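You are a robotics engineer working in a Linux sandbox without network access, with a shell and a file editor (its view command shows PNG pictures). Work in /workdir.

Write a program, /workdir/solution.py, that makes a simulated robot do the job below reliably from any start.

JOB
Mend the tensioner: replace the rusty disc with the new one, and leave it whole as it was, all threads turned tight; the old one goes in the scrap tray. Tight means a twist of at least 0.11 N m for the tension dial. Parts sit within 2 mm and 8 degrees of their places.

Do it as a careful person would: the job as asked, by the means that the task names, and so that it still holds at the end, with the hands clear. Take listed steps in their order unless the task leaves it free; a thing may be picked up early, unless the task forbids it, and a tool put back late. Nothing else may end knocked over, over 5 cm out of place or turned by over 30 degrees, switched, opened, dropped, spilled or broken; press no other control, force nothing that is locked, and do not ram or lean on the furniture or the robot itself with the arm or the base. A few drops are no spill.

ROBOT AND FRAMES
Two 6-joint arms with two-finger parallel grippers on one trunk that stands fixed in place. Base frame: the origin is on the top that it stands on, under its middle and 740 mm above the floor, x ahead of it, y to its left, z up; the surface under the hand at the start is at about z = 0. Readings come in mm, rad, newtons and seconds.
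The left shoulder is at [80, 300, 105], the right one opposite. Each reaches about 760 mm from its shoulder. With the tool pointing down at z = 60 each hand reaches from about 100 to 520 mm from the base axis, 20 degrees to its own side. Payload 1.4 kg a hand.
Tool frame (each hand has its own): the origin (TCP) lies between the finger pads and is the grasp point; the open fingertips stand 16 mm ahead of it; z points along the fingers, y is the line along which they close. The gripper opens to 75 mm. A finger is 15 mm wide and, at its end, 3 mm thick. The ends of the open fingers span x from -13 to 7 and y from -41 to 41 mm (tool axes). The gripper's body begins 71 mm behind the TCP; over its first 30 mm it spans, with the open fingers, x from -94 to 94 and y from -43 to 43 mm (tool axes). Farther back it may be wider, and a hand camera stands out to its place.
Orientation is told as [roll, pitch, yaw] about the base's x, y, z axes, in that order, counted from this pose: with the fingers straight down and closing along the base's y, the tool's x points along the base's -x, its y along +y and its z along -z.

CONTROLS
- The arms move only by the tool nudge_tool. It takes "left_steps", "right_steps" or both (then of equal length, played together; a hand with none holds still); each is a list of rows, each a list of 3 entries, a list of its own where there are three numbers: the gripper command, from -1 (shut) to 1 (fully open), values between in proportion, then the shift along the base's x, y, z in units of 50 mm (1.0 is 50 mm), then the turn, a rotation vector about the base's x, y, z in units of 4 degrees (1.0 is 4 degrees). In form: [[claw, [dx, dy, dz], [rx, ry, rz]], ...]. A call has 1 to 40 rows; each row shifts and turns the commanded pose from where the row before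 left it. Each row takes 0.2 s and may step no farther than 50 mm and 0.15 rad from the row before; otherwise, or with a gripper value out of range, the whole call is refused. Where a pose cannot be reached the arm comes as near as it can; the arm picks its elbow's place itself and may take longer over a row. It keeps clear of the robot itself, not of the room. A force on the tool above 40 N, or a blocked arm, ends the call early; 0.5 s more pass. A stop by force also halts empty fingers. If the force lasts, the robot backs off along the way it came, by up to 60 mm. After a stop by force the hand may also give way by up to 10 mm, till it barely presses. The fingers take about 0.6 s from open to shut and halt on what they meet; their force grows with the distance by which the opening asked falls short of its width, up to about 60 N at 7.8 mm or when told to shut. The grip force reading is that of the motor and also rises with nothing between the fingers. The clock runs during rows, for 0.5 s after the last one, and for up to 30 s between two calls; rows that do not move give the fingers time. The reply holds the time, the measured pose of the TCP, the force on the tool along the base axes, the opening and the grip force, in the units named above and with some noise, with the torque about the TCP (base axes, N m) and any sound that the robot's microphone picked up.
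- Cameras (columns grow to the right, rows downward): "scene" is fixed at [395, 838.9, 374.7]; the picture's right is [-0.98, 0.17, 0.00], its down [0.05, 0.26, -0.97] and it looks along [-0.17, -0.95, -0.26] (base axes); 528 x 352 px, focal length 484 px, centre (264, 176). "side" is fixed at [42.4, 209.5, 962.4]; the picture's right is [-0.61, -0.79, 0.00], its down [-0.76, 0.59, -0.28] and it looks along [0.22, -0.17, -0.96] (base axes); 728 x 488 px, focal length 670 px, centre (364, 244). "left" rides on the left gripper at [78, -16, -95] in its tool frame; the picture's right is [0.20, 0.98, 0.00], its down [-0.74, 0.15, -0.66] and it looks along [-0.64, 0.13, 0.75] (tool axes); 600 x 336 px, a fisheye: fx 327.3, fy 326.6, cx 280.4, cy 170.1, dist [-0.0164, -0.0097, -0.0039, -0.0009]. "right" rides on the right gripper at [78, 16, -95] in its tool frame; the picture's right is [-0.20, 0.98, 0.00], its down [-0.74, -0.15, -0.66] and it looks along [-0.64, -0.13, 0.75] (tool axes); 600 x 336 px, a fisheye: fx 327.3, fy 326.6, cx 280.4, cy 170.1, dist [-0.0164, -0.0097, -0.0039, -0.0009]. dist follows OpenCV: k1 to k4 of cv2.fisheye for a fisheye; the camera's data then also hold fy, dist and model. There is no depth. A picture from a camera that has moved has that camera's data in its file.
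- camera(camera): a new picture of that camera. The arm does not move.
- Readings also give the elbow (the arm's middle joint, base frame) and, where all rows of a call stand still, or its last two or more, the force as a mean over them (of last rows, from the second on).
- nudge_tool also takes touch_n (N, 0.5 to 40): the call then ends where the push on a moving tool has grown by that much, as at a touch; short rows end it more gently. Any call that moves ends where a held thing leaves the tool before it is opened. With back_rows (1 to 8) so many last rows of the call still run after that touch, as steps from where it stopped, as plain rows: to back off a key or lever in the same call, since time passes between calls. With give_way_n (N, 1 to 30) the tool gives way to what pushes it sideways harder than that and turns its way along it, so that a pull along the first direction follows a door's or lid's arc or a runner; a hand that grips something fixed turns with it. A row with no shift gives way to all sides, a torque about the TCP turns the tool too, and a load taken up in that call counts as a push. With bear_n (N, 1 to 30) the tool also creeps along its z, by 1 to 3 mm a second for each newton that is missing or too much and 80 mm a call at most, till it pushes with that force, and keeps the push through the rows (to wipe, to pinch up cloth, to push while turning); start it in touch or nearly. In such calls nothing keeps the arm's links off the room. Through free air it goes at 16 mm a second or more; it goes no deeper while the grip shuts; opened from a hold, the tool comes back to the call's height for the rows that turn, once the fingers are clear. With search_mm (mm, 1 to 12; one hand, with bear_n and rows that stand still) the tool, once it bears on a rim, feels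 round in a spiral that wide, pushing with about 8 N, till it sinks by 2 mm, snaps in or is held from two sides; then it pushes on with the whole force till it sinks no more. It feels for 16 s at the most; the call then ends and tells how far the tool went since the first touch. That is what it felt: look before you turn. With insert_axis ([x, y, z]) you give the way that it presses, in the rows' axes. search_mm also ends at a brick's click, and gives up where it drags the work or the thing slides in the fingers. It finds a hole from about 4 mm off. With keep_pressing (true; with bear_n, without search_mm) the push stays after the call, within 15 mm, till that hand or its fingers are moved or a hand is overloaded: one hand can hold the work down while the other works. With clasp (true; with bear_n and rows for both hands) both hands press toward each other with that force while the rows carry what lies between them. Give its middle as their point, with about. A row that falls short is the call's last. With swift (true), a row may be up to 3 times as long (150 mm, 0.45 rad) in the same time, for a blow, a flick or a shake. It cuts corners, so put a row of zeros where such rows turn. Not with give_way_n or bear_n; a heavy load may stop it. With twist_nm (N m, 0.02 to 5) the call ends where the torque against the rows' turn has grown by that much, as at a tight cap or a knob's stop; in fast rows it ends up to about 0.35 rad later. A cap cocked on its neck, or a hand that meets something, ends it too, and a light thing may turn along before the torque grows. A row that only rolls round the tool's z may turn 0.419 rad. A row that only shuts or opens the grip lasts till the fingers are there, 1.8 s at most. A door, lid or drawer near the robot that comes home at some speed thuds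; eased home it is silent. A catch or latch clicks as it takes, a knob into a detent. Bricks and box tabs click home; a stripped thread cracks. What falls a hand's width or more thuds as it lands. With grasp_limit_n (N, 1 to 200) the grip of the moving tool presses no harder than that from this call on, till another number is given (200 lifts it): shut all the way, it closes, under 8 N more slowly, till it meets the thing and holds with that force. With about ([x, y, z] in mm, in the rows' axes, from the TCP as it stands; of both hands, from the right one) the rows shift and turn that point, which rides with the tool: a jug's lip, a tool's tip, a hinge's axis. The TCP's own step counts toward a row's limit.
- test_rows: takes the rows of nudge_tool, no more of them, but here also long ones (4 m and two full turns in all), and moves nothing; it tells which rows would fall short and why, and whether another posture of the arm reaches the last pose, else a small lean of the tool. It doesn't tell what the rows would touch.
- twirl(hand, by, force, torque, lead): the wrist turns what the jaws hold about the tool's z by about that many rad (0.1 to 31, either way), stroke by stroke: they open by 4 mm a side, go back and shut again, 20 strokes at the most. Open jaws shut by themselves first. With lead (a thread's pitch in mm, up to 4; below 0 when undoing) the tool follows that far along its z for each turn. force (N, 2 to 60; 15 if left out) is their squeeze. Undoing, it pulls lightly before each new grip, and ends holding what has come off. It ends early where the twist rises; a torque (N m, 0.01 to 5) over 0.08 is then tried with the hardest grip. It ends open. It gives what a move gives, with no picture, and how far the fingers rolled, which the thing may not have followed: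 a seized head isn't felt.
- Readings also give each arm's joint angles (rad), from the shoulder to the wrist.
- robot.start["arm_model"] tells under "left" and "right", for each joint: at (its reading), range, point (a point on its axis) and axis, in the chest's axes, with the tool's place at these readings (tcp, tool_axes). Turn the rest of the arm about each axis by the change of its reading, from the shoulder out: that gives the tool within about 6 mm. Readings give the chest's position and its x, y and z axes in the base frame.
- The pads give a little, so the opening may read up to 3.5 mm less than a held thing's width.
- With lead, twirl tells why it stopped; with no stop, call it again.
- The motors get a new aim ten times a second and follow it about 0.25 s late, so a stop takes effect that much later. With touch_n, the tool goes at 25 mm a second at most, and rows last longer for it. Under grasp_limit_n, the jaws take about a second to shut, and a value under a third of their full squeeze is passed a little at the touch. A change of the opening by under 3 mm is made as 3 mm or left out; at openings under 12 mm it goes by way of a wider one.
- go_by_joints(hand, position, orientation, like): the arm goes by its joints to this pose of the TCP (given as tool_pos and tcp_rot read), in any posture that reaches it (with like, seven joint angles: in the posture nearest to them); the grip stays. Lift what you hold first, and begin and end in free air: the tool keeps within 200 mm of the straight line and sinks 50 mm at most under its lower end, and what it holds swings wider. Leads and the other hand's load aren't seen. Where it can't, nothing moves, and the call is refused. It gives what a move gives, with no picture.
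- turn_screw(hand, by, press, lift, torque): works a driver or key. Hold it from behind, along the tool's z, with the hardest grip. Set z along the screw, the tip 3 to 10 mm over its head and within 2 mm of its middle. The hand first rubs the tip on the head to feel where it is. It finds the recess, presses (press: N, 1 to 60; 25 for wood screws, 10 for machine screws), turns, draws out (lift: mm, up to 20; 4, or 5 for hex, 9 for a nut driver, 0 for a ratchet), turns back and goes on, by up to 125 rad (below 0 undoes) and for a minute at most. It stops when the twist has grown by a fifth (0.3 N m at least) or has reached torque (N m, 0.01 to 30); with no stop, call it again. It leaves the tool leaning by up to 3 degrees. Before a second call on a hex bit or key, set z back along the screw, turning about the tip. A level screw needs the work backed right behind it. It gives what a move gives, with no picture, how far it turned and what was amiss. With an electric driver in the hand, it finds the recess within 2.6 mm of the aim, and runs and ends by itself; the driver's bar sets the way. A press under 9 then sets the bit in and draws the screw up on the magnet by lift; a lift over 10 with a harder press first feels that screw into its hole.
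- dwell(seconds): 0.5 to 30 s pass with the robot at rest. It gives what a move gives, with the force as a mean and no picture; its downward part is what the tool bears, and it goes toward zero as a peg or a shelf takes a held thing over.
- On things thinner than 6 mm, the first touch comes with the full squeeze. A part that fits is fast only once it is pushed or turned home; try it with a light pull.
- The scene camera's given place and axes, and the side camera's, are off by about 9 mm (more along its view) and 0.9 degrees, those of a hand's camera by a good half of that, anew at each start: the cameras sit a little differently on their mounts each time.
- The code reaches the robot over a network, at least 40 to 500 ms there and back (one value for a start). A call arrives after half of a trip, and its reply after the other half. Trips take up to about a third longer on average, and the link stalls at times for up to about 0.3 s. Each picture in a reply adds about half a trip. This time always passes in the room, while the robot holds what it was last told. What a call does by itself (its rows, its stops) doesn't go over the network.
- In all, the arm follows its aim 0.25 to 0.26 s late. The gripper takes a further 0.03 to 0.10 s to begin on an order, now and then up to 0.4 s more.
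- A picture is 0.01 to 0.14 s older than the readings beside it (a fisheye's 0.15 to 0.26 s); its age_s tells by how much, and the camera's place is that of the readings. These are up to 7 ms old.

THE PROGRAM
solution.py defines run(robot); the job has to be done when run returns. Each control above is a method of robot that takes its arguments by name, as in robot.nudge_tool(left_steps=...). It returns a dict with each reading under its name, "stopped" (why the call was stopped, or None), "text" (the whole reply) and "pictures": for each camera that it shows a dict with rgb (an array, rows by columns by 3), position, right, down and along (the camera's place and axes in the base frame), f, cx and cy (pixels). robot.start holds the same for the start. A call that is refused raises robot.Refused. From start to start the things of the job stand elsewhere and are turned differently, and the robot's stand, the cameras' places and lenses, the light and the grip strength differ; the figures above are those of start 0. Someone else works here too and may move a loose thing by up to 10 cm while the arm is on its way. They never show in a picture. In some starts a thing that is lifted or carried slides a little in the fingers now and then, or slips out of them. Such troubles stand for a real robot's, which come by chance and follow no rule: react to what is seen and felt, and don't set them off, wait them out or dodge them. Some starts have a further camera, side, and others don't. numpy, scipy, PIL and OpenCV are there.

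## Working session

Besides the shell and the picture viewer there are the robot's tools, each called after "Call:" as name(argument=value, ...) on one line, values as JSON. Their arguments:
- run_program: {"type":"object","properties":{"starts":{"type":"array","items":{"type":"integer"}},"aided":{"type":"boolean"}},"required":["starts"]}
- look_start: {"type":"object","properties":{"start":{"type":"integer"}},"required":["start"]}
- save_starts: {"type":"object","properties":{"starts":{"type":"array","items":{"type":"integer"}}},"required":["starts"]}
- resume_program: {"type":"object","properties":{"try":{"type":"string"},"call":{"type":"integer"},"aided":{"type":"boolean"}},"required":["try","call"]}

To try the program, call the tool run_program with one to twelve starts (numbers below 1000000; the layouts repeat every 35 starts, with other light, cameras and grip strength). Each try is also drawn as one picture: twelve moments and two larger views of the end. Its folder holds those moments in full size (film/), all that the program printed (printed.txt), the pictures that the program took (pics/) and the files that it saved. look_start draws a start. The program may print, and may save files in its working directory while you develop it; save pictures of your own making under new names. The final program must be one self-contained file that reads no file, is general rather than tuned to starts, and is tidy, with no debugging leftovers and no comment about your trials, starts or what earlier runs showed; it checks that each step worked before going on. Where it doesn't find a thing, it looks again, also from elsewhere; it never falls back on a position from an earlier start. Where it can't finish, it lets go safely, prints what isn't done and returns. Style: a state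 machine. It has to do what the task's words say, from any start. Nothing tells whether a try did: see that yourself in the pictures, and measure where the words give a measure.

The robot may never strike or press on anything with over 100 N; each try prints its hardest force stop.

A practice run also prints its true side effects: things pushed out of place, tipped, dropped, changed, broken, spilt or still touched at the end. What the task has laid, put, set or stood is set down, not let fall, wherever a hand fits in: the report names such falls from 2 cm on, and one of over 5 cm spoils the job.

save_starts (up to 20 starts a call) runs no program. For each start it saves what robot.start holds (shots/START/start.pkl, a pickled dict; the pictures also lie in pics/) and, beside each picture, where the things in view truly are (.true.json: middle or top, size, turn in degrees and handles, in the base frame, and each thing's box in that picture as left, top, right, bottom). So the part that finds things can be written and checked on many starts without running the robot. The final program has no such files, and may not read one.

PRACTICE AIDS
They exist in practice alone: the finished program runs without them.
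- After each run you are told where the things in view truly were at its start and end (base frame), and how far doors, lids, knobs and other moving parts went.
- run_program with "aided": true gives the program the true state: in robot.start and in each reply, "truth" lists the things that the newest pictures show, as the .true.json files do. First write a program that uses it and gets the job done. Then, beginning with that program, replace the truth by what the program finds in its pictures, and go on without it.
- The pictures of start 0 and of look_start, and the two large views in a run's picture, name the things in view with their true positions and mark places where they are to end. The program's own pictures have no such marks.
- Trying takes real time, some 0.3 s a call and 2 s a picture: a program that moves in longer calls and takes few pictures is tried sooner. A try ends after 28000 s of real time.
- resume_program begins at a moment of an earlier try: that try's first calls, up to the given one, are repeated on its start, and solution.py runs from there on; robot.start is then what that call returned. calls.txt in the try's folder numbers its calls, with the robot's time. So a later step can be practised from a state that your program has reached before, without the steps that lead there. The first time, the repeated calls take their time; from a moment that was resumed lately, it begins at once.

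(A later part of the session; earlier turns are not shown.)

```bash
cd /workdir; for r in $(ls -d runs/* | tail -2); do echo $r; cut -c1-230 $r/log.txt; done
```

```text
runs/013_start21
    mount left 1 [ 3.15  1.38 -2.7  -0.22  0.27 -0.09]
    mount right 1 [-4.75  0.78  5.9   0.19  0.05 -0.21]
== SURVEY at call 0 
  #1 t3.1 l n11 [194.2 184.5 169.9] tilt [ 4.3 -3.8] F [0.3, 0.6, 0.4] Tz 0.02 w 75.0 
    mount left 2 [ 3.17  1.46 -2.72 -0.2   0.29 -0.05]
  #3 t6.4 r n13 [ 195.2 -188.4  171.6] tilt [4.5 3.8] F [0.2, -0.4, 0.7] Tz -0.04 w 75.0 
    mount right 2 [-4.69  1.2   6.3   0.31 -0.04 -0.07]
    tens True 42 0.18
    tens True 50 0.22
    tens True 29 0.11
    tens True 165 0.72
    tens True 55 0.24
    tens True 62 0.25
  #5 t9.6 l n11 [220.3 370.7 169.8] tilt [5.2 2.5] F [-0.6, 0.0, 0.1] Tz 0.0 w 75.0 
== CALIBRATE at call 5 
    mount right 3 [-4.7   1.2   6.28  0.3  -0.04 -0.06]
    tens True 37 0.16
    tens True 47 0.2
    tens True 33 0.12
    tens True 165 0.72
    tens True 52 0.22
    tens True 61 0.24
    tens True 165 0.72
    calib [ 0.11  0.72  0.43  0.56  0.18 -0.11] [4.51 4.62 4.95] trim [0. 0. 0.] [-0.  0.  0.]
  #8 t11.9 r n6 [ 252.2 -196.2  164.2] tilt [14.2  8.5] F [-0.3, 0.3, -0.3] Tz -0.02 w 75.0 
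    mount right 4 [-4.83  0.93  5.93  0.29  0.11 -0.21]
    tens True 57 0.25
    tens True 183 0.73
    tens True 56 0.2
    tens True 33 0.14
    tens True 42 0.17
    tens True 18 0.07
    tens True 183 0.73
    calib [ 2.39 -0.06  0.6   1.25  0.3   2.08] [13.14  1.52  3.24] trim [0.08 0.16 0.12] [-0.06  0.1   0.16]
  #11 t15.2 r n11 [ 217.9 -115.3  148.5] tilt [22.2 -7.2] F [0.0, -1.0, 0.7] Tz -0.01 w 75.0 
    mount right 5 [-4.74  0.61  5.78  0.11  0.08 -0.24]
    tens True 10 0.07
    tens True 44 0.3
    tens True 43 0.23
    tens True 10 0.05
    tens True 137 0.62
    tens True 21 0.1
    tens True 44 0.19
    tens True 138 0.62
  #14 t19.7 r n17 [ 325.9 -240.   149. ] tilt [ 2.4 23.5] F [0.4, 0.3, -0.7] Tz -0.03 w 75.0 
    mount right 6 [-4.77  1.59  6.22  0.4  -0.03  0.08]
    tens True 16 0.13
    tens True 63 0.33
    tens True 21 0.12
    tens True 10 0.06
    tens True 12 0.07
    tens True 24 0.11
    tens True 11 0.06
    tens True 64 0.25
    tens True 35 0.14
    tens True 129 0.5
    tens True 128 0.5
  #17 t22.4 r n8 [ 322.  -166.8  157.6] tilt [0.2 0.1] F [-0.2, -1.7, -0.8] Tz 0.02 w 75.0 
    mount right 7 [-4.73  0.7   5.89  0.3   0.12 -0.36]
    tens True 65 0.25
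    tens True 66 0.25
    tens True 19 0.09
    tens True 121 0.48
    tens True 7 0.03
    tens True 163 0.65
    tens True 163 0.65
    tens True 7 0.03
    tens True 162 0.64
  #20 t25.7 r n11 [ 292.5 -152.1  154.5] tilt [-0.2 -0.1] F [0.3, 0.3, 0.0] Tz -0.03 w 75.0 
    mount right 8 [-4.77  0.89  5.97  0.23  0.05 -0.17]
    tens True 187 0.83
    tens True 187 0.83
    tens True 14 0.08
    tens True 37 0.19
    tens True 33 0.17
    tens True 187 0.83
    tens True 187 0.83
    tens True 96 0.42
    tens True 164 0.73
    tens True 15 0.06
    tens True 17 0.06
    tens True 30 0.12
    tens True 23 0.09
    tens True 50 0.24
    tens True 52 0.25
    tens True 51 0.24
    tens True 33 0.14
    tens True 18 0.07
    tens True 19 0.09
    tens True 15 0.07
    tens True 28 0.12
    tens True 82 0.37
    tens True 187 0.83
    calib [ 2.6   0.56 -0.94  1.98  0.35  2.36] [11.55 -0.55 -1.71] trim [ 0.27  0.01 -0.11] [ 0.13 -0.28 -0.04]
    tensioner [ 322.5 -133.8    0. ] -42.743455468359215 yellow 46 lean 0.0 rest ((183.4933319091797, 23.26604652404785), (72.07846069335938, 72.66889190673828), 20.239225387573242) tray ((507.7236328125, -268.2005920410156), (96.
== UNSCREW at call 21 
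cpu 3.886082458
runs/013_start34
    mount left 1 [ 1.47  1.3  -6.25 -0.26  0.12 -0.05]
    mount right 1 [ 4.56  5.61 -2.23  0.19  0.23  0.36]
== SURVEY at call 0 
  #1 t3.3 l n12 [195.7 187.3 170.2] tilt [ 4.5 -4. ] F [0.0, -0.8, -0.1] Tz -0.02 w 75.0 
    mount left 2 [ 1.57  1.9  -6.45 -0.05  0.12  0.07]
    tens True 84 0.32
    tens True 204 0.78
    tens True 60 0.25
    tens True 46 0.17
  #3 t6.8 r n13 [ 195.1 -186.8  169.7] tilt [4.4 4. ] F [1.0, 0.8, 1.1] Tz -0.02 w 75.0 
    mount right 2 [ 4.74  5.61 -2.08  0.16  0.15  0.38]
  #5 t10.0 r n11 [ 219.9 -368.6  169. ] tilt [ 5.1 -2.4] F [-0.6, -0.8, -1.1] Tz 0.01 w 75.0 
== CALIBRATE at call 5 
    mount left 3 [ 1.51  1.81 -6.46 -0.06  0.15  0.03]
    tens True 90 0.34
    tens True 199 0.76
    tens True 60 0.25
    tens True 192 0.74
    tens True 200 0.77
    calib [-0.11 -1.52 -0.98 -1.   -1.51  0.1 ] [-5.29 14.57 -3.97] trim [-0.    0.01 -0.  ] [-0.01 -0.   -0.  ]
  #8 t12.1 l n5 [204.2 239.3 164.9] tilt [14.9 -7.7] F [0.4, -0.8, 0.0] Tz 0.0 w 75.0 
    mount left 4 [ 1.47  1.17 -6.68 -0.13  0.13 -0.23]
    tens True 20 0.09
    tens True 43 0.2
    tens True 157 0.63
    tens True 166 0.66
    tens True 165 0.66
  #11 t15.4 l n11 [274.6 290.  148.8] tilt [  4.2 -22.8] F [-0.6, -0.3, 1.0] Tz 0.0 w 75.0 
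    mount left 5 [ 1.44  1.52 -6.53 -0.2   0.2   0.03]
    tens True 81 0.49
    tens True 199 0.83
    tens True 199 0.83
    calib [ 1.6   1.19 -4.52 -0.47 -0.95  1.67] [-10.62  26.58 -10.35] trim [ 0.48 -0.03  0.51] [ 0.43 -0.22 -0.  ]
  #14 t19.8 l n17 [179.5 156.5 150.3] tilt [21.5  9.5] F [0.0, -0.6, 0.2] Tz 0.02 w 75.0 
    mount left 6 [ 1.18  1.9  -6.54 -0.07  0.3   0.07]
    tens True 42 0.18
    tens True 22 0.12
    tens True 35 0.15
    tens True 120 0.51
    tens True 120 0.51
  #17 t22.4 l n8 [248.4 198.2 154.2] tilt [0.  0.1] F [0.0, -0.9, -0.7] Tz 0.0 w 75.0 
    mount left 6 [ 1.18  1.9  -6.54 -0.07  0.3   0.07]
    tens True 48 0.22
    tens True 159 0.6
    tens True 192 0.73
    tens True 193 0.73
    tens True 192 0.73
    calib [ 1.83  1.18 -4.1  -0.94 -0.93  1.82] [-11.04  27.22  -8.67] trim [-0.5  -0.49 -0.11] [-0.04 -0.01 -0.15]
  #20 t25.6 l n11 [275.  217.8 156.2] tilt [-0.1  0.3] F [0.4, 0.8, -0.7] Tz 0.02 w 75.0 
    mount left 6 [ 1.18  1.9  -6.54 -0.07  0.3   0.07]
    tens True 195 0.96
    tens True 195 0.96
    tens True 195 0.96
    tens True 195 0.96
    tens True 159 0.78
    tens True 195 0.96
    calib [ 1.93  1.31 -4.51 -0.69 -0.89  1.98] [-11.23  27.53 -10.06] trim [ 0.18 -0.62 -0.35] [ 0.04 -0.07  0.18]
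    tensioner [279.2  184.31   0.  ] -93.23988925854657 yellow 46 lean 0.0 rest False tray ((296.6650695800781, -38.82331085205078), (111.17523956298828, 94.68077850341797), 86.56785583496094)
== UNSCREW at call 21 
cpu 2.776278325
```

```bash
cd /workdir && ls && cat build.sh && cat src/a_base.py src/b_models.py
```

```text
__pycache__
build.sh
dev
exp
pics
runs
shots
solution.py
src
src_old
start0
tmp
tools
#!/bin/bash
# build.sh final | dev [stop_state] | resume RUN CALL [stop_state]
cd /workdir; cat src/[a-z]_*.py > solution.py
case $1 in
 dev) cat dev/dev.py >> solution.py; [ -n "$2" ] && echo "STOP_AT='$2'.split(',')" >> solution.py;;
 resume) cat dev/dev.py >> solution.py; python3 -c "print('RESUME=(%d,%r)'%($3,open('runs/$2/state%03d.pk'%$3,'rb').read()))" >> solution.py; [ -n "$4" ] && echo "STOP_AT='$4'.split(',')" >> solution.py;;
esac
python3 -m py_compile solution.py && wc -l solution.py
"""Mend the needle tensioner: strip the post that carries the rusty disc, scrap that disc,
put the new one in its place, build the stack up again and turn the dial tight.

Lengths are in mm and angles in rad. The arm's readings are some millimetres and degrees off,
so every fine step is steered by the hand camera, which fits edge models of the tensioner,
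of the fingers and of the parts to its pictures.
"""
from collections import Counter, namedtuple
from enum import Enum, auto

import cv2
import numpy as np
from numpy.linalg import inv, norm
from scipy import ndimage
from scipy.spatial.transform import Rotation

# ---------------------------------------------------------------- geometry

DOWN = np.diag([-1.0, 1.0, -1.0])
UP = np.array([0.0, 0.0, 1.0])


def frame(rot, pos):
    out = np.eye(4)
    out[:3, :3], out[:3, 3] = rot, pos
    return out


def carry(pose, points):
    return np.asarray(points, float) @ pose[:3, :3].T + pose[:3, 3]


def turn(rotvec):
    return cv2.Rodrigues(np.array(rotvec, float))[0]


def rotvec_of(rot):
    return Rotation.from_matrix(rot).as_rotvec()


def nearest_rotation(matrix):
    left, _, right = np.linalg.svd(np.array(matrix, float))
    return left @ right


def upright(pos, yaw=0.0):
    return frame(turn([0, 0, yaw]), pos)


def tool_down(pos, yaw, lean=0.0, point=(0, 0, 0)):
    """A tool pose with the fingers down and this point of the tool at pos; lean swings the tips off the camera."""
    rot = turn([0, 0, yaw]) @ turn([0, -lean, 0]) @ DOWN
    return frame(rot, pos - rot @ point)


def shifted(pose, by):
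    """The pose moved by by[:3] and turned about its own origin by by[3:], both in the outer axes."""
    by = np.r_[by, np.zeros(6 - len(by))]
    return frame(turn(by[3:]) @ pose[:3, :3], pose[:3, 3] + by[:3])


def gap(to, start):
    """The six numbers that shifted() needs to get from start to to."""
    return np.r_[to[:3, 3] - start[:3, 3], rotvec_of(to[:3, :3] @ start[:3, :3].T)]


def heading(angle):
    return np.array([np.cos(angle), np.sin(angle), 0.0])


def bearing(vector):
    return np.arctan2(vector[1], vector[0])


def apart(points, other):
    """Level distance between points."""
    return norm((np.asarray(points) - other)[..., :2], axis=-1)


def wrapped(angle, period=2 * np.pi):
    return (angle + period / 2) % period - period / 2


def at_height(point, z):
    return np.array([point[0], point[1], z], float)


# ---------------------------------------------------------------- pictures

class Picture:
    """A white-balanced picture with its lens model and colour features."""

    def __init__(self, data):
        self.focal = np.array([data["f"], data.get("fy", data["f"])], float)
        self.centre = np.array([data["cx"], data["cy"]], float) - 0.5
        self.dist = data.get("dist") if data.get("model") == "fisheye" else None
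        self.pose = frame(nearest_rotation(np.transpose([data["right"], data["down"], data["along"]])),
                          data["position"])
        raw = np.asarray(data["rgb"], np.float32)[..., :3]
        self.shape = raw.shape[:2]
        self.hidden = np.zeros(self.shape, np.uint8)
        pixels = raw[::3, ::3].reshape(-1, 3)
        light = pixels.sum(1)
        pixels = pixels[light >= np.median(light)]
        self.rgb = cv2.GaussianBlur(raw / np.maximum(np.median(pixels, 0), 1), (0, 0), 0.7)
        r, g, b = cv2.split(self.rgb)
        light = (r + g + b) / 3
        self.features = {"blue": b - r, "warm": r - b, "yellow": (r + g) / 2 - b, "green": g - (r + b) / 2,
                         "red": r - g, "light": light, "dark": -light}

    def tint(self, feature):
        """A colour feature, made independent of the brightness."""
        return self.features[feature] / (self.features["light"] + 0.05)

    def project(self, points):
        """Pixels of points given in the camera's axes."""
        points = np.asarray(points, float)
        if self.dist is None:
            return points[..., :2] / np.maximum(points[..., 2:], 1e-3) * self.focal + self.centre
        radius = np.maximum(np.hypot(points[..., 0], points[..., 1]), 1e-9)
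        angle = np.minimum(np.arctan2(radius, points[..., 2]), 1.35)
        return points[..., :2] * (angle * self._bend(angle) / radius)[..., None] * self.focal + self.centre

    def _bend(self, angle):
        square, k = angle * angle, self.dist
        return 1 + square * (k[0] + square * (k[1] + square * (k[2] + square * k[3])))

    def rays(self, pixels):
        """Unit rays, in the camera's axes, through pixels."""
        flat = (np.asarray(pixels, float) - self.centre) / self.focal
        radius = np.maximum(norm(flat, axis=-1), 1e-9)
        angle = np.arctan(radius)
        if self.dist is not None:
            angle = radius
            for _ in range(8):
                angle = radius / self._bend(np.minimum(angle, 1.35))
        return np.concatenate([flat * (np.sin(angle) / radius)[..., None], np.cos(angle)[..., None]], -1)

    def pixels_of(self, points):
        return self.project(carry(inv(self.pose), points))

    def on_level(self, pixels, z):
        """Where the rays through pixels meet the level plane at height z."""
        rays = self.rays(pixels) @ self.pose[:3, :3].T
        return self.pose[:3, 3] + rays * ((z - self.pose[2, 3]) / np.minimum(rays[..., 2], -1e-3))[..., None]

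    def inside(self, pixels, margin=0):
        return ((pixels >= margin) & (pixels <= np.array(self.shape[::-1]) - 1 - margin)).all(-1)

    def sample(self, image, pixels, outside=0.0):
        return ndimage.map_coordinates(image, [pixels[..., 1], pixels[..., 0]], order=1, cval=outside,
                                       output=np.float32)

    def shows(self, points):
        pixels = self.pixels_of(points)
        return self.inside(pixels, 2) & (self.sample(self.hidden, pixels) == 0)

    def blobs(self, mask, least):
        """The pixels of each patch of the mask that is not hidden and has at least so many."""
        count, labels, stats, _ = cv2.connectedComponentsWithStats((mask & (self.hidden == 0)).astype(np.uint8))
        return [np.argwhere(labels == i)[:, ::-1] for i in range(1, count) if stats[i, cv2.CC_STAT_AREA] >= least]

    def cover(self, bodies, margin):
        """A mask of what convex bodies, given as points in the camera's axes, hide."""
        mask = np.zeros(self.shape, np.uint8)
        for body in bodies:
            cv2.fillConvexPoly(mask, cv2.convexHull(self.project(body).round().astype(np.int32)), 1)
        return cv2.dilate(mask, cv2.getStructuringElement(cv2.MORPH_ELLIPSE, (2 * margin + 1,) * 2))

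    def slopes(self, feature, pixels, normals, reach):
        """How steeply a feature falls along each normal, in half pixels from -reach to reach."""
        steps = np.arange(-reach - 1, reach + 1.01, 0.5)
        points = pixels[:, None] + steps[None, :, None] * normals[:, None]
        sideways = (normals[:, ::-1] * [-1, 1])[:, None]
        images = cv2.split(self.rgb) if feature == "any" else [self.features[feature]]
        values = np.array([sum(self.sample(image, points + side * sideways) for side in (-1, 0, 1)) / 3
                           for image in images])
        falls = values[..., :-4] - values[..., 4:]
        return np.sqrt((falls ** 2).mean(0)) if feature == "any" else falls[0]

    def steps(self, feature, pixels, normals, reach):
        """Offset and strength of the steepest fall of a feature along each normal."""
        falls = self.slopes(feature, pixels, normals, reach + 0.5)
        before, peak, after = falls[:, :-2], falls[:, 1:-1], falls[:, 2:]
        offsets = np.linspace(-reach, reach, peak.shape[1])
        peaks = np.where((peak >= before) & (peak >= after), peak, 0)
        pick = np.arange(len(pixels)), np.argmax(peaks * (1 - 0.4 * (offsets / reach) ** 2), 1)
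        bend = np.minimum(before[pick] - 2 * peak[pick] + after[pick], -1e-9)
        return offsets[pick[1]] + 0.25 * np.clip((before[pick] - after[pick]) / bend, -1, 1), peaks[pick]


# ---------------------------------------------------------------- edge models and their fit

# Points on an edge, its direction there, the side on which the feature is high, and the layer:
# an edge is hidden where a mask is greater than its layer.
Edge = namedtuple("Edge", "feature points along inward layer")
Fit = namedtuple("Fit", "x pose hits share spread")


def line(feature, start, end, inward, count, layer=0):
    start, end = np.array(start, float), np.array(end, float)
    points = start + (np.arange(count)[:, None] + 0.5) / count * (end - start)
    return Edge(feature, points, np.tile((end - start) / norm(end - start), (count, 1)),
                np.tile(np.array(inward, float), (count, 1)), layer)


def arc(feature, centre, radius, count, span=(0, 2 * np.pi), outside=False, layer=0):
    angles = span[0] + (span[1] - span[0]) * (np.arange(count) + 0.5) / count
    out = np.stack([np.cos(angles), np.sin(angles), 0 * angles], 1)
    return Edge(feature, np.array(centre, float) + radius * out, np.cross(UP, out), out if outside else -out, layer)


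def drum_outline(feature, axis, radius, foot, top, eye, count=14, layer=0):
    """The outline of an upright cylinder as seen from eye, which is above it."""
    towards = eye[:2] - axis[:2]
    middle = bearing(towards)
    half = np.arccos(min(0.99, radius / max(norm(towards), 1e-6)))
    edges = [arc(feature, at_height(axis, foot), radius, count, (middle - 0.9 * half, middle + 0.9 * half),
                 layer=layer),
             arc(feature, at_height(axis, top), radius, count,
                 (middle + 1.1 * half, middle + 2 * np.pi - 1.1 * half), layer=layer)]
    if top - foot > 5:
        for side in (heading(middle + half), heading(middle - half)):
            edges.append(line(feature, at_height(axis, foot + 1) + radius * side,
                              at_height(axis, top - 1) + radius * side, -side, 4, layer))
    return edges


def drum(axis, radius, foot, top):
    return np.concatenate([arc("", at_height(axis, z), radius, 16).points for z in (foot, top)])


def lay_edges(picture, edges, pose, mask):
    """Points, pixels, outward normals and features of the edge points that can be seen."""
    points, along, inward = (np.concatenate([getattr(edge, name) for edge in edges])
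                             for name in ("points", "along", "inward"))
    features, layers = (np.concatenate([[getattr(edge, name)] * len(edge.points) for edge in edges])
                        for name in ("feature", "layer"))
    pixels = picture.project(carry(pose, points))
    tangents = picture.project(carry(pose, points + 0.1 * along)) - pixels
    normals = tangents[:, ::-1] * [-1, 1] / np.maximum(norm(tangents, axis=1), 1e-9)[:, None]
    normals *= -np.sign(((picture.project(carry(pose, points + 0.1 * inward)) - pixels) * normals).sum(1))[:, None]
    seen = picture.inside(pixels, 4)
    if mask is not None:
        seen &= picture.sample(mask, pixels) <= layers
    return points[seen], pixels[seen], normals[seen], features[seen]


def fit_edges(picture, model, place, sigma, reaches, mask=None, start=None, contrast=0.05):
    """Find the x for which the edges model(eye), put into the camera's axes by place(x), lie on the picture's.

    x is drawn towards zero with the spreads sigma; mask(pose) tells what is hidden.
    """
    sigma = np.array(sigma, float)
    x = np.zeros(len(sigma)) if start is None else np.array(start, float)
    hits, share, spread = 0, 0.0, sigma
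    for reach in reaches:
        pose = place(x)
        points, pixels, normals, features = lay_edges(picture, model(inv(pose)[:3, 3]), pose,
                                                      mask(pose) if mask else None)
        offsets, strength = np.zeros((2, len(points)))
        for feature in set(features):
            same = features == feature
            offsets[same], strength[same] = picture.steps(feature, pixels[same], normals[same], reach)
        found = strength > contrast
        if found.sum() < 6:
            return Fit(x, pose, 0, 0.0, sigma)
        points, normals = points[found], normals[found]
        targets = (pixels[found] * normals).sum(1) + offsets[found]
        trust = np.minimum(strength[found] / (3 * contrast), 1)

        def misses(values):
            return (picture.project(carry(place(values), points)) * normals).sum(1) - targets

        miss = misses(x)
        slope = np.array([(misses(x + step) - miss) * 1e3 for step in np.diag(sigma * 1e-3)]).T
        move = np.zeros(len(x))
        for scale in np.geomspace(reach / 2, max(reach / 6, 0.4), 6):
            weight = trust / (1 + ((miss + slope @ move) / scale) ** 2) / max(reach / 4, 0.7) ** 2
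            information = slope.T @ (slope * weight[:, None]) + np.eye(len(x))
            move = -np.linalg.solve(information, slope.T @ (weight * miss) + x / sigma)
        x = x + move * sigma
        hits = int((abs(misses(x)) < 0.8).sum())
        share, spread = hits / len(found), np.sqrt(np.diag(inv(information))) * sigma
    return Fit(x, place(x), hits, share, spread)


def best_shift(picture, edges, pose, shifts, mask=None, cap=0.25, width=1.2):
    """Which of the shifts (in the camera's axes) lays the edges on the clearest steps."""
    points, _, normals, features = lay_edges(picture, edges, pose, mask)
    score = np.zeros(len(shifts))
    for feature in set(features):
        same = features == feature
        pixels = picture.project(carry(pose, points[same])[None] + shifts[:, None])
        images = cv2.split(picture.rgb) if feature == "any" else [picture.features[feature]]
        falls = np.array([picture.sample(image, pixels - width * normals[same])
                          - picture.sample(image, pixels + width * normals[same]) for image in images])
        falls = np.sqrt((falls ** 2).mean(0)) if feature == "any" else falls[0]
        score += (np.clip(falls, -cap, cap) * picture.inside(pixels, 2 + width)).sum(1)
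    return shifts[np.argmax(score)]


def grid(*axes):
    """All points of a grid; each axis is given as (reach, pitch)."""
    ticks = [np.arange(-int(reach / pitch), int(reach / pitch) + 1) * pitch for reach, pitch in axes]
    return np.stack(np.meshgrid(*ticks), -1).reshape(-1, len(axes)).astype(float)


# ---------------------------------------------------------------- the fingers and the tensioner

FINGER_TIP = 16.0    # ahead of the TCP
FINGER_FRONT = 6.0   # the fingers' flat side, towards the camera


def finger_edges(width):
    edges = []
    for side in (-1, 1):
        def spot(back, out, up):
            return [FINGER_FRONT - back, side * (width / 2 + out), FINGER_TIP - up]

        edges += [line("dark", spot(0, 3.25, 2), spot(0, 6.73, 22), [0, -side, 0], 12),
                  line("dark", spot(0, 0.9, 0), spot(0, 2.1, 0), [0, 0, -1], 3),
                  line("dark", spot(2, 0.05, 0.05), spot(9, 0.05, 0.05), [0, side, 0], 5),
                  line("dark", spot(12.7, 0.05, 2), spot(23.95, 0.1, 14), [0, side, 0], 10)]
    return edges


def finger_bodies(width):
    """Convex pieces that hold the two fingers, in the tool's axes."""
    cuts = [(16, -5, 3.2), (-8, -25, 7.5), (-30, -45, 17), (-56, -60, 32), (-75, -60, 32)]
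    bodies = []
    for side in (-1, 1):
        rings = [[[x, side * (width / 2 + y), z] for x, y in ((FINGER_FRONT, 0), (FINGER_FRONT, thick), (back, 0))]
                 for z, back, thick in cuts]
        bodies += [np.array(lower + upper) for lower, upper in zip(rings, rings[1:])]
    return bodies


def fit_mount(picture, width, given):
    """The camera's true pose in the tool's axes, from the open fingertips."""
    edges = finger_edges(width)
    coarse = best_shift(picture, edges, inv(given), grid((11, 1), (11, 1), (24, 2)), width=2.0)
    fit = fit_edges(picture, lambda eye: edges, lambda x: inv(shifted(given, x)), [20] * 3 + [0.012] * 3,
                    (4, 3, 2, 2), start=np.r_[-given[:3, :3] @ coarse, 0, 0, 0])
    return fit._replace(pose=inv(fit.pose))


# The tensioner's axes: origin on the table between the posts, x towards the green post, y away from the label.
POSTS = {"yellow": np.array([-42.0, 0, 0]), "green": np.array([42.0, 0, 0])}
BASE_HALF = (85.15, 39.75)
BASE_TOP = 16.0
DIAL_TOP = 114.1
FLANGES = (54.5, 57.5)   # heights of the rims of the lower and of the upper disc


def base_edges(eye):
    """Where the blue base meets the table and the steel plate."""
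    (long, wide), low, high = BASE_HALF, 0.55, BASE_TOP
    edges = []
    for side in (-1, 1):
        z = low if side * eye[1] > wide else high
        edges.append(line("blue", [3 - long, side * wide, z], [long - 3, side * wide, z], [0, -side, 0], 40))
        y = side * (28.87 if side * eye[1] > 28 else 28.0)
        edges.append(line("blue", [-72, y, 24.45], [72, y, 24.45], [0, side, 0], 30))
        edges.append(line("blue", [side * 75.2, -25, 24.45], [side * 75.2, 25, 24.45], [side, 0, 0], 12))
        z = low if side * eye[0] > 107.25 else 3.6
        edges.append(line("blue", [side * 107.25, -9.5, z], [side * 107.25, 9.5, z], [-side, 0, 0], 6))
        for flank in (-1, 1):
            z = low if side * eye[0] > long else high
            clear = 24 if z == high and flank * eye[1] > 0 else 15
            edges.append(line("blue", [side * long, flank * clear, z], [side * long, flank * 37, z], [-side, 0, 0], 6))
            z = low if flank * eye[1] > 11.7 else 3.6
            edges.append(line("blue", [side * 95, flank * 11.7, z], [side * 105, flank * 11.7, z], [0, -flank, 0], 4))
    return edges


def dial_edges(colour, axis, top, eye, layer=0):
    return drum_outline(colour, axis, 16.0, top - 15.6, top - 0.8, eye, layer=layer) + [
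        arc(colour, at_height(axis, top), 11.0, 20, outside=True, layer=layer)]


def stack_bodies(axis, top=DIAL_TOP):
    """Convex pieces that hold a post with what is stacked on it up to top."""
    shapes = [(10, 24, 46), (16, 50, 61), (12, 61, 98), (16, 98, DIAL_TOP)]
    return [drum(axis, 3.5, 46, 112)] + [drum(axis, radius, foot, min(head, top))
                                         for radius, foot, head in shapes if foot < top]


def fit_tensioner(picture, guess, tops, rough=False):
    """The tensioner's pose in the camera's axes, near guess; tops tells how high each post is stacked."""
    about = upright([0, 0, 60])
    sigma, reaches = ([12] * 3 + [0.08] * 3, (25, 20, 15, 10, 6, 4, 3, 2)) if rough else (
        [3] * 3 + [0.015] * 3, (7, 4, 2, 2))

    def model(eye):
        edges = base_edges(eye)
        for colour, top in tops.items():
            if top == DIAL_TOP:
                edges += dial_edges(colour, POSTS[colour], top, eye, layer=1)
        return edges

    def mask(pose):
        bodies = [carry(pose, body) for colour, top in tops.items() for body in stack_bodies(POSTS[colour], top)]
        return np.maximum(picture.cover(bodies, 3), 2 * picture.hidden)

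    return fit_edges(picture, model, lambda x: guess @ shifted(about, x) @ inv(about), sigma, reaches, mask)


def find_tensioner(picture):
    """Fits of the tensioner to each pair of a yellow and a green patch that lie as far apart as its dials."""
    spots = {colour: [picture.on_level((blob.min(0) + blob.max(0)) / 2, DIAL_TOP - 6)
                      for blob in picture.blobs(picture.tint(colour) > least, 40)]
             for colour, least in (("yellow", 0.55), ("green", 0.25))}
    guesses = [upright(at_height((yellow + green) / 2, 0), bearing(green - yellow))
               for yellow in spots["yellow"] for green in spots["green"] if 60 < apart(yellow, green) < 115]
    return [fit_tensioner(picture, inv(picture.pose) @ guess, dict.fromkeys(POSTS, DIAL_TOP), rough=True)
            for guess in guesses]


def rust_on(picture, middle):
    """How brown the near rim of the disc around middle looks."""
    towards = bearing(picture.pose[:3, 3] - middle)
    rim = arc("", middle, 16.0, 11, (towards - 0.9, towards + 0.9)).points
    rim = rim[picture.shows(rim)]
    return list(picture.sample(picture.tint("warm"), picture.pixels_of(rim)))
```

```bash
cd /workdir && cat src/c_parts.py src/d_arm.py
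```

```text
# ---------------------------------------------------------------- the parts

ORIGIN = np.zeros(3)
POST_TOP = 108.0
THREAD = 4.0         # how far the dial travels on its thread
REST_TOP = 8.0
TRAY_FLOOR = 4.0

# seat: height of the underside on the post; width: where the fingers take it; clear: how far above the
# underside the fingertips stay; face: radius and height of a ring on it that shows its colour;
# colour: the bounds of some tints, or of the brightness, on that ring.
Part = namedtuple("Part", "name seat height radius width clear edges face colour")
STEEL = {"warm": (-0.2, 0.25), "green": (-0.1, 0.1)}


def hole(radius, z):
    return arc("any", [0, 0, z], radius, 12, outside=True)


def white_collar_edges(eye):
    return drum_outline("any", ORIGIN, 11.0, 0.3, 7.8, eye, 16) + [hole(3.3, 8.0)]


def spring_edges(eye):
    return drum_outline("yellow", ORIGIN, 6.3, 0.7, 15.3, eye, 10)


def black_collar_edges(eye):
    return drum_outline("dark", ORIGIN, 12.0, 0.3, 7.7, eye, 16)


def upper_disc_edges(eye):
    return drum_outline("any", ORIGIN, 16.0, 1.0, 2.8, eye, 22)


def lower_disc_edges(eye):
    return drum_outline("any", ORIGIN, 16.0, 7.2, 9.0, eye, 22) + [hole(3.2, 10.0)]


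def stack_of(colour):
    """What a post carries above its felt washer, from the bottom up."""
    return [
        Part("lower disc", 46, 10, 16, 32, 3.0, lower_disc_edges, (11, 10), STEEL),
        Part("upper disc", 56, 10, 16, 16, 5.3, upper_disc_edges, (13, 3), STEEL),
        Part("release collar", 66, 8, 12, 24, 1.5, black_collar_edges, (8, 8), {**STEEL, "light": (0, 0.55)}),
        Part("tension spring", 74, 16, 6.5, 13, 3.0, spring_edges, (4, 10), {"yellow": (0.35, 3)}),
        Part("spring collar", 90, 8, 11, 22, 1.5, white_collar_edges, (7.5, 8), {**STEEL, "light": (0.8, 3)}),
        Part("tension dial", 98, 16, 16, 32, 3.0, lambda eye: dial_edges(colour, ORIGIN, 16.1, eye), (13.5, 16),
             {colour: (0.3, 3)})]


def rusty(disc):
    return disc._replace(name="rusty disc", colour={"warm": (0.35, 3), "red": (0.2, 1)})


def fit_part(picture, part, guess, sigma, moves=None, hidden=None):
    """The part's pose near guess, in the axes of picture.pose.

    sigma is for its place and its two tilts; the fit begins at the best of the moves, if there are any.
    """
    camera = inv(picture.pose)
    hidden = picture.hidden if hidden is None else hidden
    if moves is not None:
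        shift = best_shift(picture, part.edges(inv(camera @ guess)[:3, 3]), camera @ guess,
                           moves @ camera[:3, :3].T, cap=0.15, width=1.6)
        guess = shifted(guess, shift @ camera[:3, :3])
    fit = fit_edges(picture, part.edges, lambda x: camera @ shifted(guess, x), sigma, (3, 2, 2),
                    lambda pose: hidden, contrast=0.025)
    return fit._replace(pose=shifted(guess, fit.x))


def looks_like(picture, part, spots):
    """At which of the spots the picture has the part's colour."""
    ring = spots[:, None] + arc("", [0, 0, part.face[1]], part.face[0], 8).points
    pixels = picture.pixels_of(ring)
    alike = picture.shows(ring)
    for feature, (low, high) in part.colour.items():
        values = picture.sample(picture.features[feature] if feature == "light" else picture.tint(feature), pixels)
        alike &= (values > low) & (values < high)
    return alike.mean(1) > 0.6


def find_part(picture, part, near, reach, others=()):
    """Where the part stands within reach of near and on its level, away from the places of others; or None."""
    found = []
    for tile in grid((reach + 29, 60), (reach + 29, 60), (0, 1)):
        moves = grid((min(reach, 32), 1.5), (min(reach, 32), 1.5), (0, 1))
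        spots = near + tile + moves
        likely = looks_like(picture, part, spots)
        for other in others:
            likely &= apart(spots, other) > 15
        if likely.any():
            fit = fit_part(picture, part, upright(near + tile), [3, 3, 0.3, 0.01, 0.01], moves[likely])
            if fit.share > 0.62 and fit.hits > 0.45 * sum(len(edge.points) for edge in part.edges(UP)):
                found.append(fit)
    return max(found, key=lambda fit: fit.share).pose[:3, 3] if found else None


def patches(picture, mask, z, sides):
    """Outlines, on the level z, of the patches of a mask whose two sides lie within these bounds."""
    outlines = [cv2.convexHull(picture.on_level(blob, z)[:, :2].astype(np.float32))
                for blob in picture.blobs(mask, 150)]
    return [outline for outline in outlines if all(sides[0] < side < sides[1] for side in cv2.minAreaRect(outline)[1])]


def middle_of(outline, z):
    return at_height(cv2.minAreaRect(outline)[0], z)


def depth_in(outline, point):
    return cv2.pointPolygonTest(outline, (float(point[0]), float(point[1])), True)


def find_tray(picture):
    """The outline of what is seen of the red tray, or None."""
    return max(patches(picture, picture.tint("red") > 0.75, 14, (35, 170)), key=cv2.contourArea, default=None)


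def find_rest(picture):
    """The outline of what is seen of the wooden rest, or None."""
    warm, red = picture.tint("warm"), picture.tint("red")
    wood = (warm > 0.3) & (warm < 0.85) & (red > 0.3 * warm) & (red < 0.65 * warm)
    return max(patches(picture, wood, REST_TOP, (40, 100)), key=cv2.contourArea, default=None)


def is_bare(picture, spot, radius):
    """Whether the picture shows nothing but the plain table around a spot."""
    points = spot + grid((radius, 1.5), (radius, 1.5), (0, 1))
    points = points[apart(points, spot) < radius]
    seen = picture.shows(points)
    pixels = picture.pixels_of(points[seen])
    smooth = cv2.GaussianBlur(picture.features["light"], (0, 0), 1.2)
    marked = np.hypot(*np.gradient(smooth)) > 0.03
    marked |= (abs(picture.tint("warm")) > 0.25) | (smooth < 0.4)
    return seen.mean() > 0.5 and (picture.sample(marked.astype(np.uint8), pixels) > 0).sum() < 6


# ---------------------------------------------------------------- the arm

FULL_OPEN = 75.0
LEANS = np.arange(0, 0.9, 0.06)
LEVER = np.array([1, 1, 1, 200, 200, 200])   # weighs turns against shifts


class Arm:
    """One arm with its hand camera. Its poses are the true ones, as far as the pictures have shown them."""

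    def __init__(self, robot, side):
        self.robot, self.side = robot, side
        model = robot.start["arm_model"][side]
        chest = frame(nearest_rotation(np.transpose(robot.start["chest axes"])), robot.start["chest position"])
        self.used = np.flatnonzero(norm(model["axis"], axis=1))
        axes = np.array(model["axis"])[self.used] @ chest[:3, :3].T
        self.axes = axes / norm(axes, axis=1)[:, None]
        self.pivots = carry(chest, model["point"])[self.used]
        self.zero = np.array(model["at"])[self.used]
        self.limits = np.array(model["range"])[self.used].T
        self.tool = chest @ frame(nearest_rotation(np.transpose(model["tool_axes"])), model["tcp"])
        self.foot = at_height(self.pivots[0], 0)
        self.errors = np.zeros(9)       # of the six joint readings and of the foot's place
        self.sightings = []             # joint readings, and where the camera truly was
        self.trim = np.zeros(6)         # what those errors left unexplained at the last sighting
        self.trim_place = self.foot
        self.opening = FULL_OPEN
        self.note(robot.start)
        picture = Picture(robot.start["pictures"][side])
        self.mount = inv(self.read) @ picture.pose   # the camera's pose in the tool's axes
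        self.given_mount, self.mount_shifts = self.mount, []
        self.measure_mount(picture)

    # ---- kinematics

    def chain(self, joints):
        """The tool's pose for these joint angles, and its derivatives."""
        moved, axes, pivots = np.eye(4), [], []
        for axis, pivot, angle in zip(self.axes, self.pivots, joints - self.zero):
            axes.append(moved[:3, :3] @ axis)
            pivots.append(carry(moved, pivot))
            rot = turn(axis * angle)
            moved = moved @ frame(rot, pivot - rot @ pivot)
        pose = moved @ self.tool
        return pose, np.hstack([np.cross(axes, pose[:3, 3] - np.array(pivots)), axes]).T

    def modelled(self, joints):
        pose, slope = self.chain(joints + self.errors[:6])
        return shifted(pose, self.errors[6:]), slope

    def trim_at(self, pose):
        return self.trim * np.exp(-(apart(pose[:3, 3], self.trim_place) / 70) ** 2)

    def joints_for(self, pose, joints, margin=0.0):
        """Joint readings for a true pose, and whether they reach it."""
        goal = shifted(pose, -self.trim_at(pose))
        for _ in range(25):
            now, slope = self.modelled(joints)
            miss, slope = gap(goal, now) * LEVER, slope * LEVER[:, None]
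            if norm(miss) < 0.05:
                return joints, True
            step = np.linalg.solve(slope.T @ slope + 25 * np.eye(6), slope.T @ miss)
            before, joints = joints, np.clip(joints + step / max(1, 2 * abs(step).max()),
                                             self.limits[0] + margin, self.limits[1] - margin)
            if abs(joints - before).max() < 1e-4:
                break
        return joints, False

    def reaches(self, pose):
        return self.joints_for(pose, self.zero, margin=0.02)[1]

    def within_reach(self, pose):
        """The pose, leant outwards no more than the arm needs to reach it."""
        axis = heading(self.azimuth(pose[:3, 3]) - np.pi / 2)
        leant = (shifted(pose, np.r_[ORIGIN, lean * axis]) for lean in LEANS)
        return next(filter(self.reaches, leant), pose)

    def azimuth(self, point):
        return bearing(point - self.foot)

    def measure_mount(self, picture):
        fit = fit_mount(picture, self.width, self.given_mount)
        if fit.hits > 42:
            self.mount_shifts.append(fit.x)
            self.mount = shifted(self.given_mount, np.median(self.mount_shifts, 0))

    def calibrate(self, camera):
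        """Add a sighting of the camera at this true pose, and find the errors that explain all sightings."""
        self.sightings.append((self.joints, camera))
        prior = np.diag(0.5 / np.array([0.04] * 6 + [25.0] * 3))
        for _ in range(3):
            slopes, misses = [prior], [-prior @ self.errors]
            for joints, seen in self.sightings:
                now, slope = self.modelled(joints)
                slopes.append(np.hstack([slope, np.eye(6)[:, :3]]) * LEVER[:, None])
                misses.append(gap(seen @ inv(self.mount), now) * LEVER)
            self.errors = self.errors + np.linalg.lstsq(np.vstack(slopes), np.concatenate(misses), rcond=None)[0]
        self.correct(camera)

    def correct(self, camera):
        """Take it that the camera is now at this pose."""
        pose = camera @ inv(self.mount)
        self.trim, self.trim_place = gap(pose, self.modelled(self.joints)[0]), pose[:3, 3]

    # ---- readings

    def note(self, reply):
        self.reply = reply
        self.read = frame(Rotation.from_euler("xyz", reply[f"{self.side}_tcp_rot"]).as_matrix() @ DOWN,
                          reply[f"{self.side}_tool_pos"])
        joints = np.array(reply[f"{self.side}_joint angles"])[self.used]
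        now, slope = self.chain(joints)
        self.joints = joints + np.linalg.lstsq(slope, gap(self.read, now), rcond=None)[0]
        self.width = reply[f"{self.side}_grip_width"]

    @property
    def pose(self):
        pose = self.modelled(self.joints)[0]
        return shifted(pose, self.trim_at(pose))

    def picture(self):
        picture = Picture(self.robot.camera(camera=self.side)["pictures"][self.side])
        picture.pose = self.pose @ self.mount
        picture.hidden = picture.cover([carry(inv(self.mount), body) for body in finger_bodies(self.width)], 2)
        return picture

    # ---- moves

    def path(self, start, goal, pace):
        """Poses from start to goal that swing round the arm's foot, one for each row."""
        azimuths = [self.azimuth(pose[:3, 3]) for pose in (start, goal)]
        first, last = (inv(upright(self.foot, angle)) @ pose for angle, pose in zip(azimuths, (start, goal)))
        swing, change = wrapped(azimuths[1] - azimuths[0]), gap(last, first)
        length = np.hypot(norm(change[:3]), swing * max(first[0, 3], last[0, 3]))
        count = int(max(length, 230 * norm(change[3:] + swing * UP)) / pace) + 1
        return [upright(self.foot, azimuths[0] + swing * i / count) @ shifted(first, change * i / count)
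                for i in range(1, count + 1)]

    def rows(self, goals, pace, start=None):
        poses = [self.pose if start is None else start]
        for goal in goals:
            poses += self.path(poses[-1], goal, pace)
        joints, aims, rows = self.joints, [], []
        for pose in poses:
            joints = self.joints_for(pose, joints)[0]
            aims.append(self.chain(joints)[0])
        for before, after in zip(aims, aims[1:]):
            step = gap(after, before)
            count = int(max(norm(step[:3]) / 48, norm(step[3:]) / 0.145)) + 1
            rows += [self.row(step / count)] * count
        return rows

    def row(self, step=np.zeros(6)):
        return [2 * self.opening / FULL_OPEN - 1, (step[:3] / 50).tolist(), (np.degrees(step[3:]) / 4).tolist()]

    def nudge(self, rows, **options):
        """Play rows; tells whether they were stopped."""
        for first in range(0, len(rows), 40):
            self.note(self.robot.nudge_tool(**{f"{self.side}_steps": rows[first:first + 40]}, **options))
            if self.reply["stopped"]:
                return True
        return False

    def move(self, *goals, pace=30.0, start=None, **options):
        """Go through the goals. The rows count from start, if given, and else from where the tool is."""
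        return self.nudge(self.rows(goals, pace, start) + [self.row()], **options)

    def accepts(self, *goals):
        """Whether the robot can go through the goals without meeting its own body."""
        rows = self.rows(goals, 45.0)[:40]
        return "fall short" not in self.robot.test_rows(**{f"{self.side}_steps": rows})["text"]

    def open(self, width):
        self.opening = min(width, FULL_OPEN)
        self.nudge([self.row()])

    def shut(self, force):
        self.opening = 0.0
        self.nudge([self.row()], grasp_limit_n=force)
```

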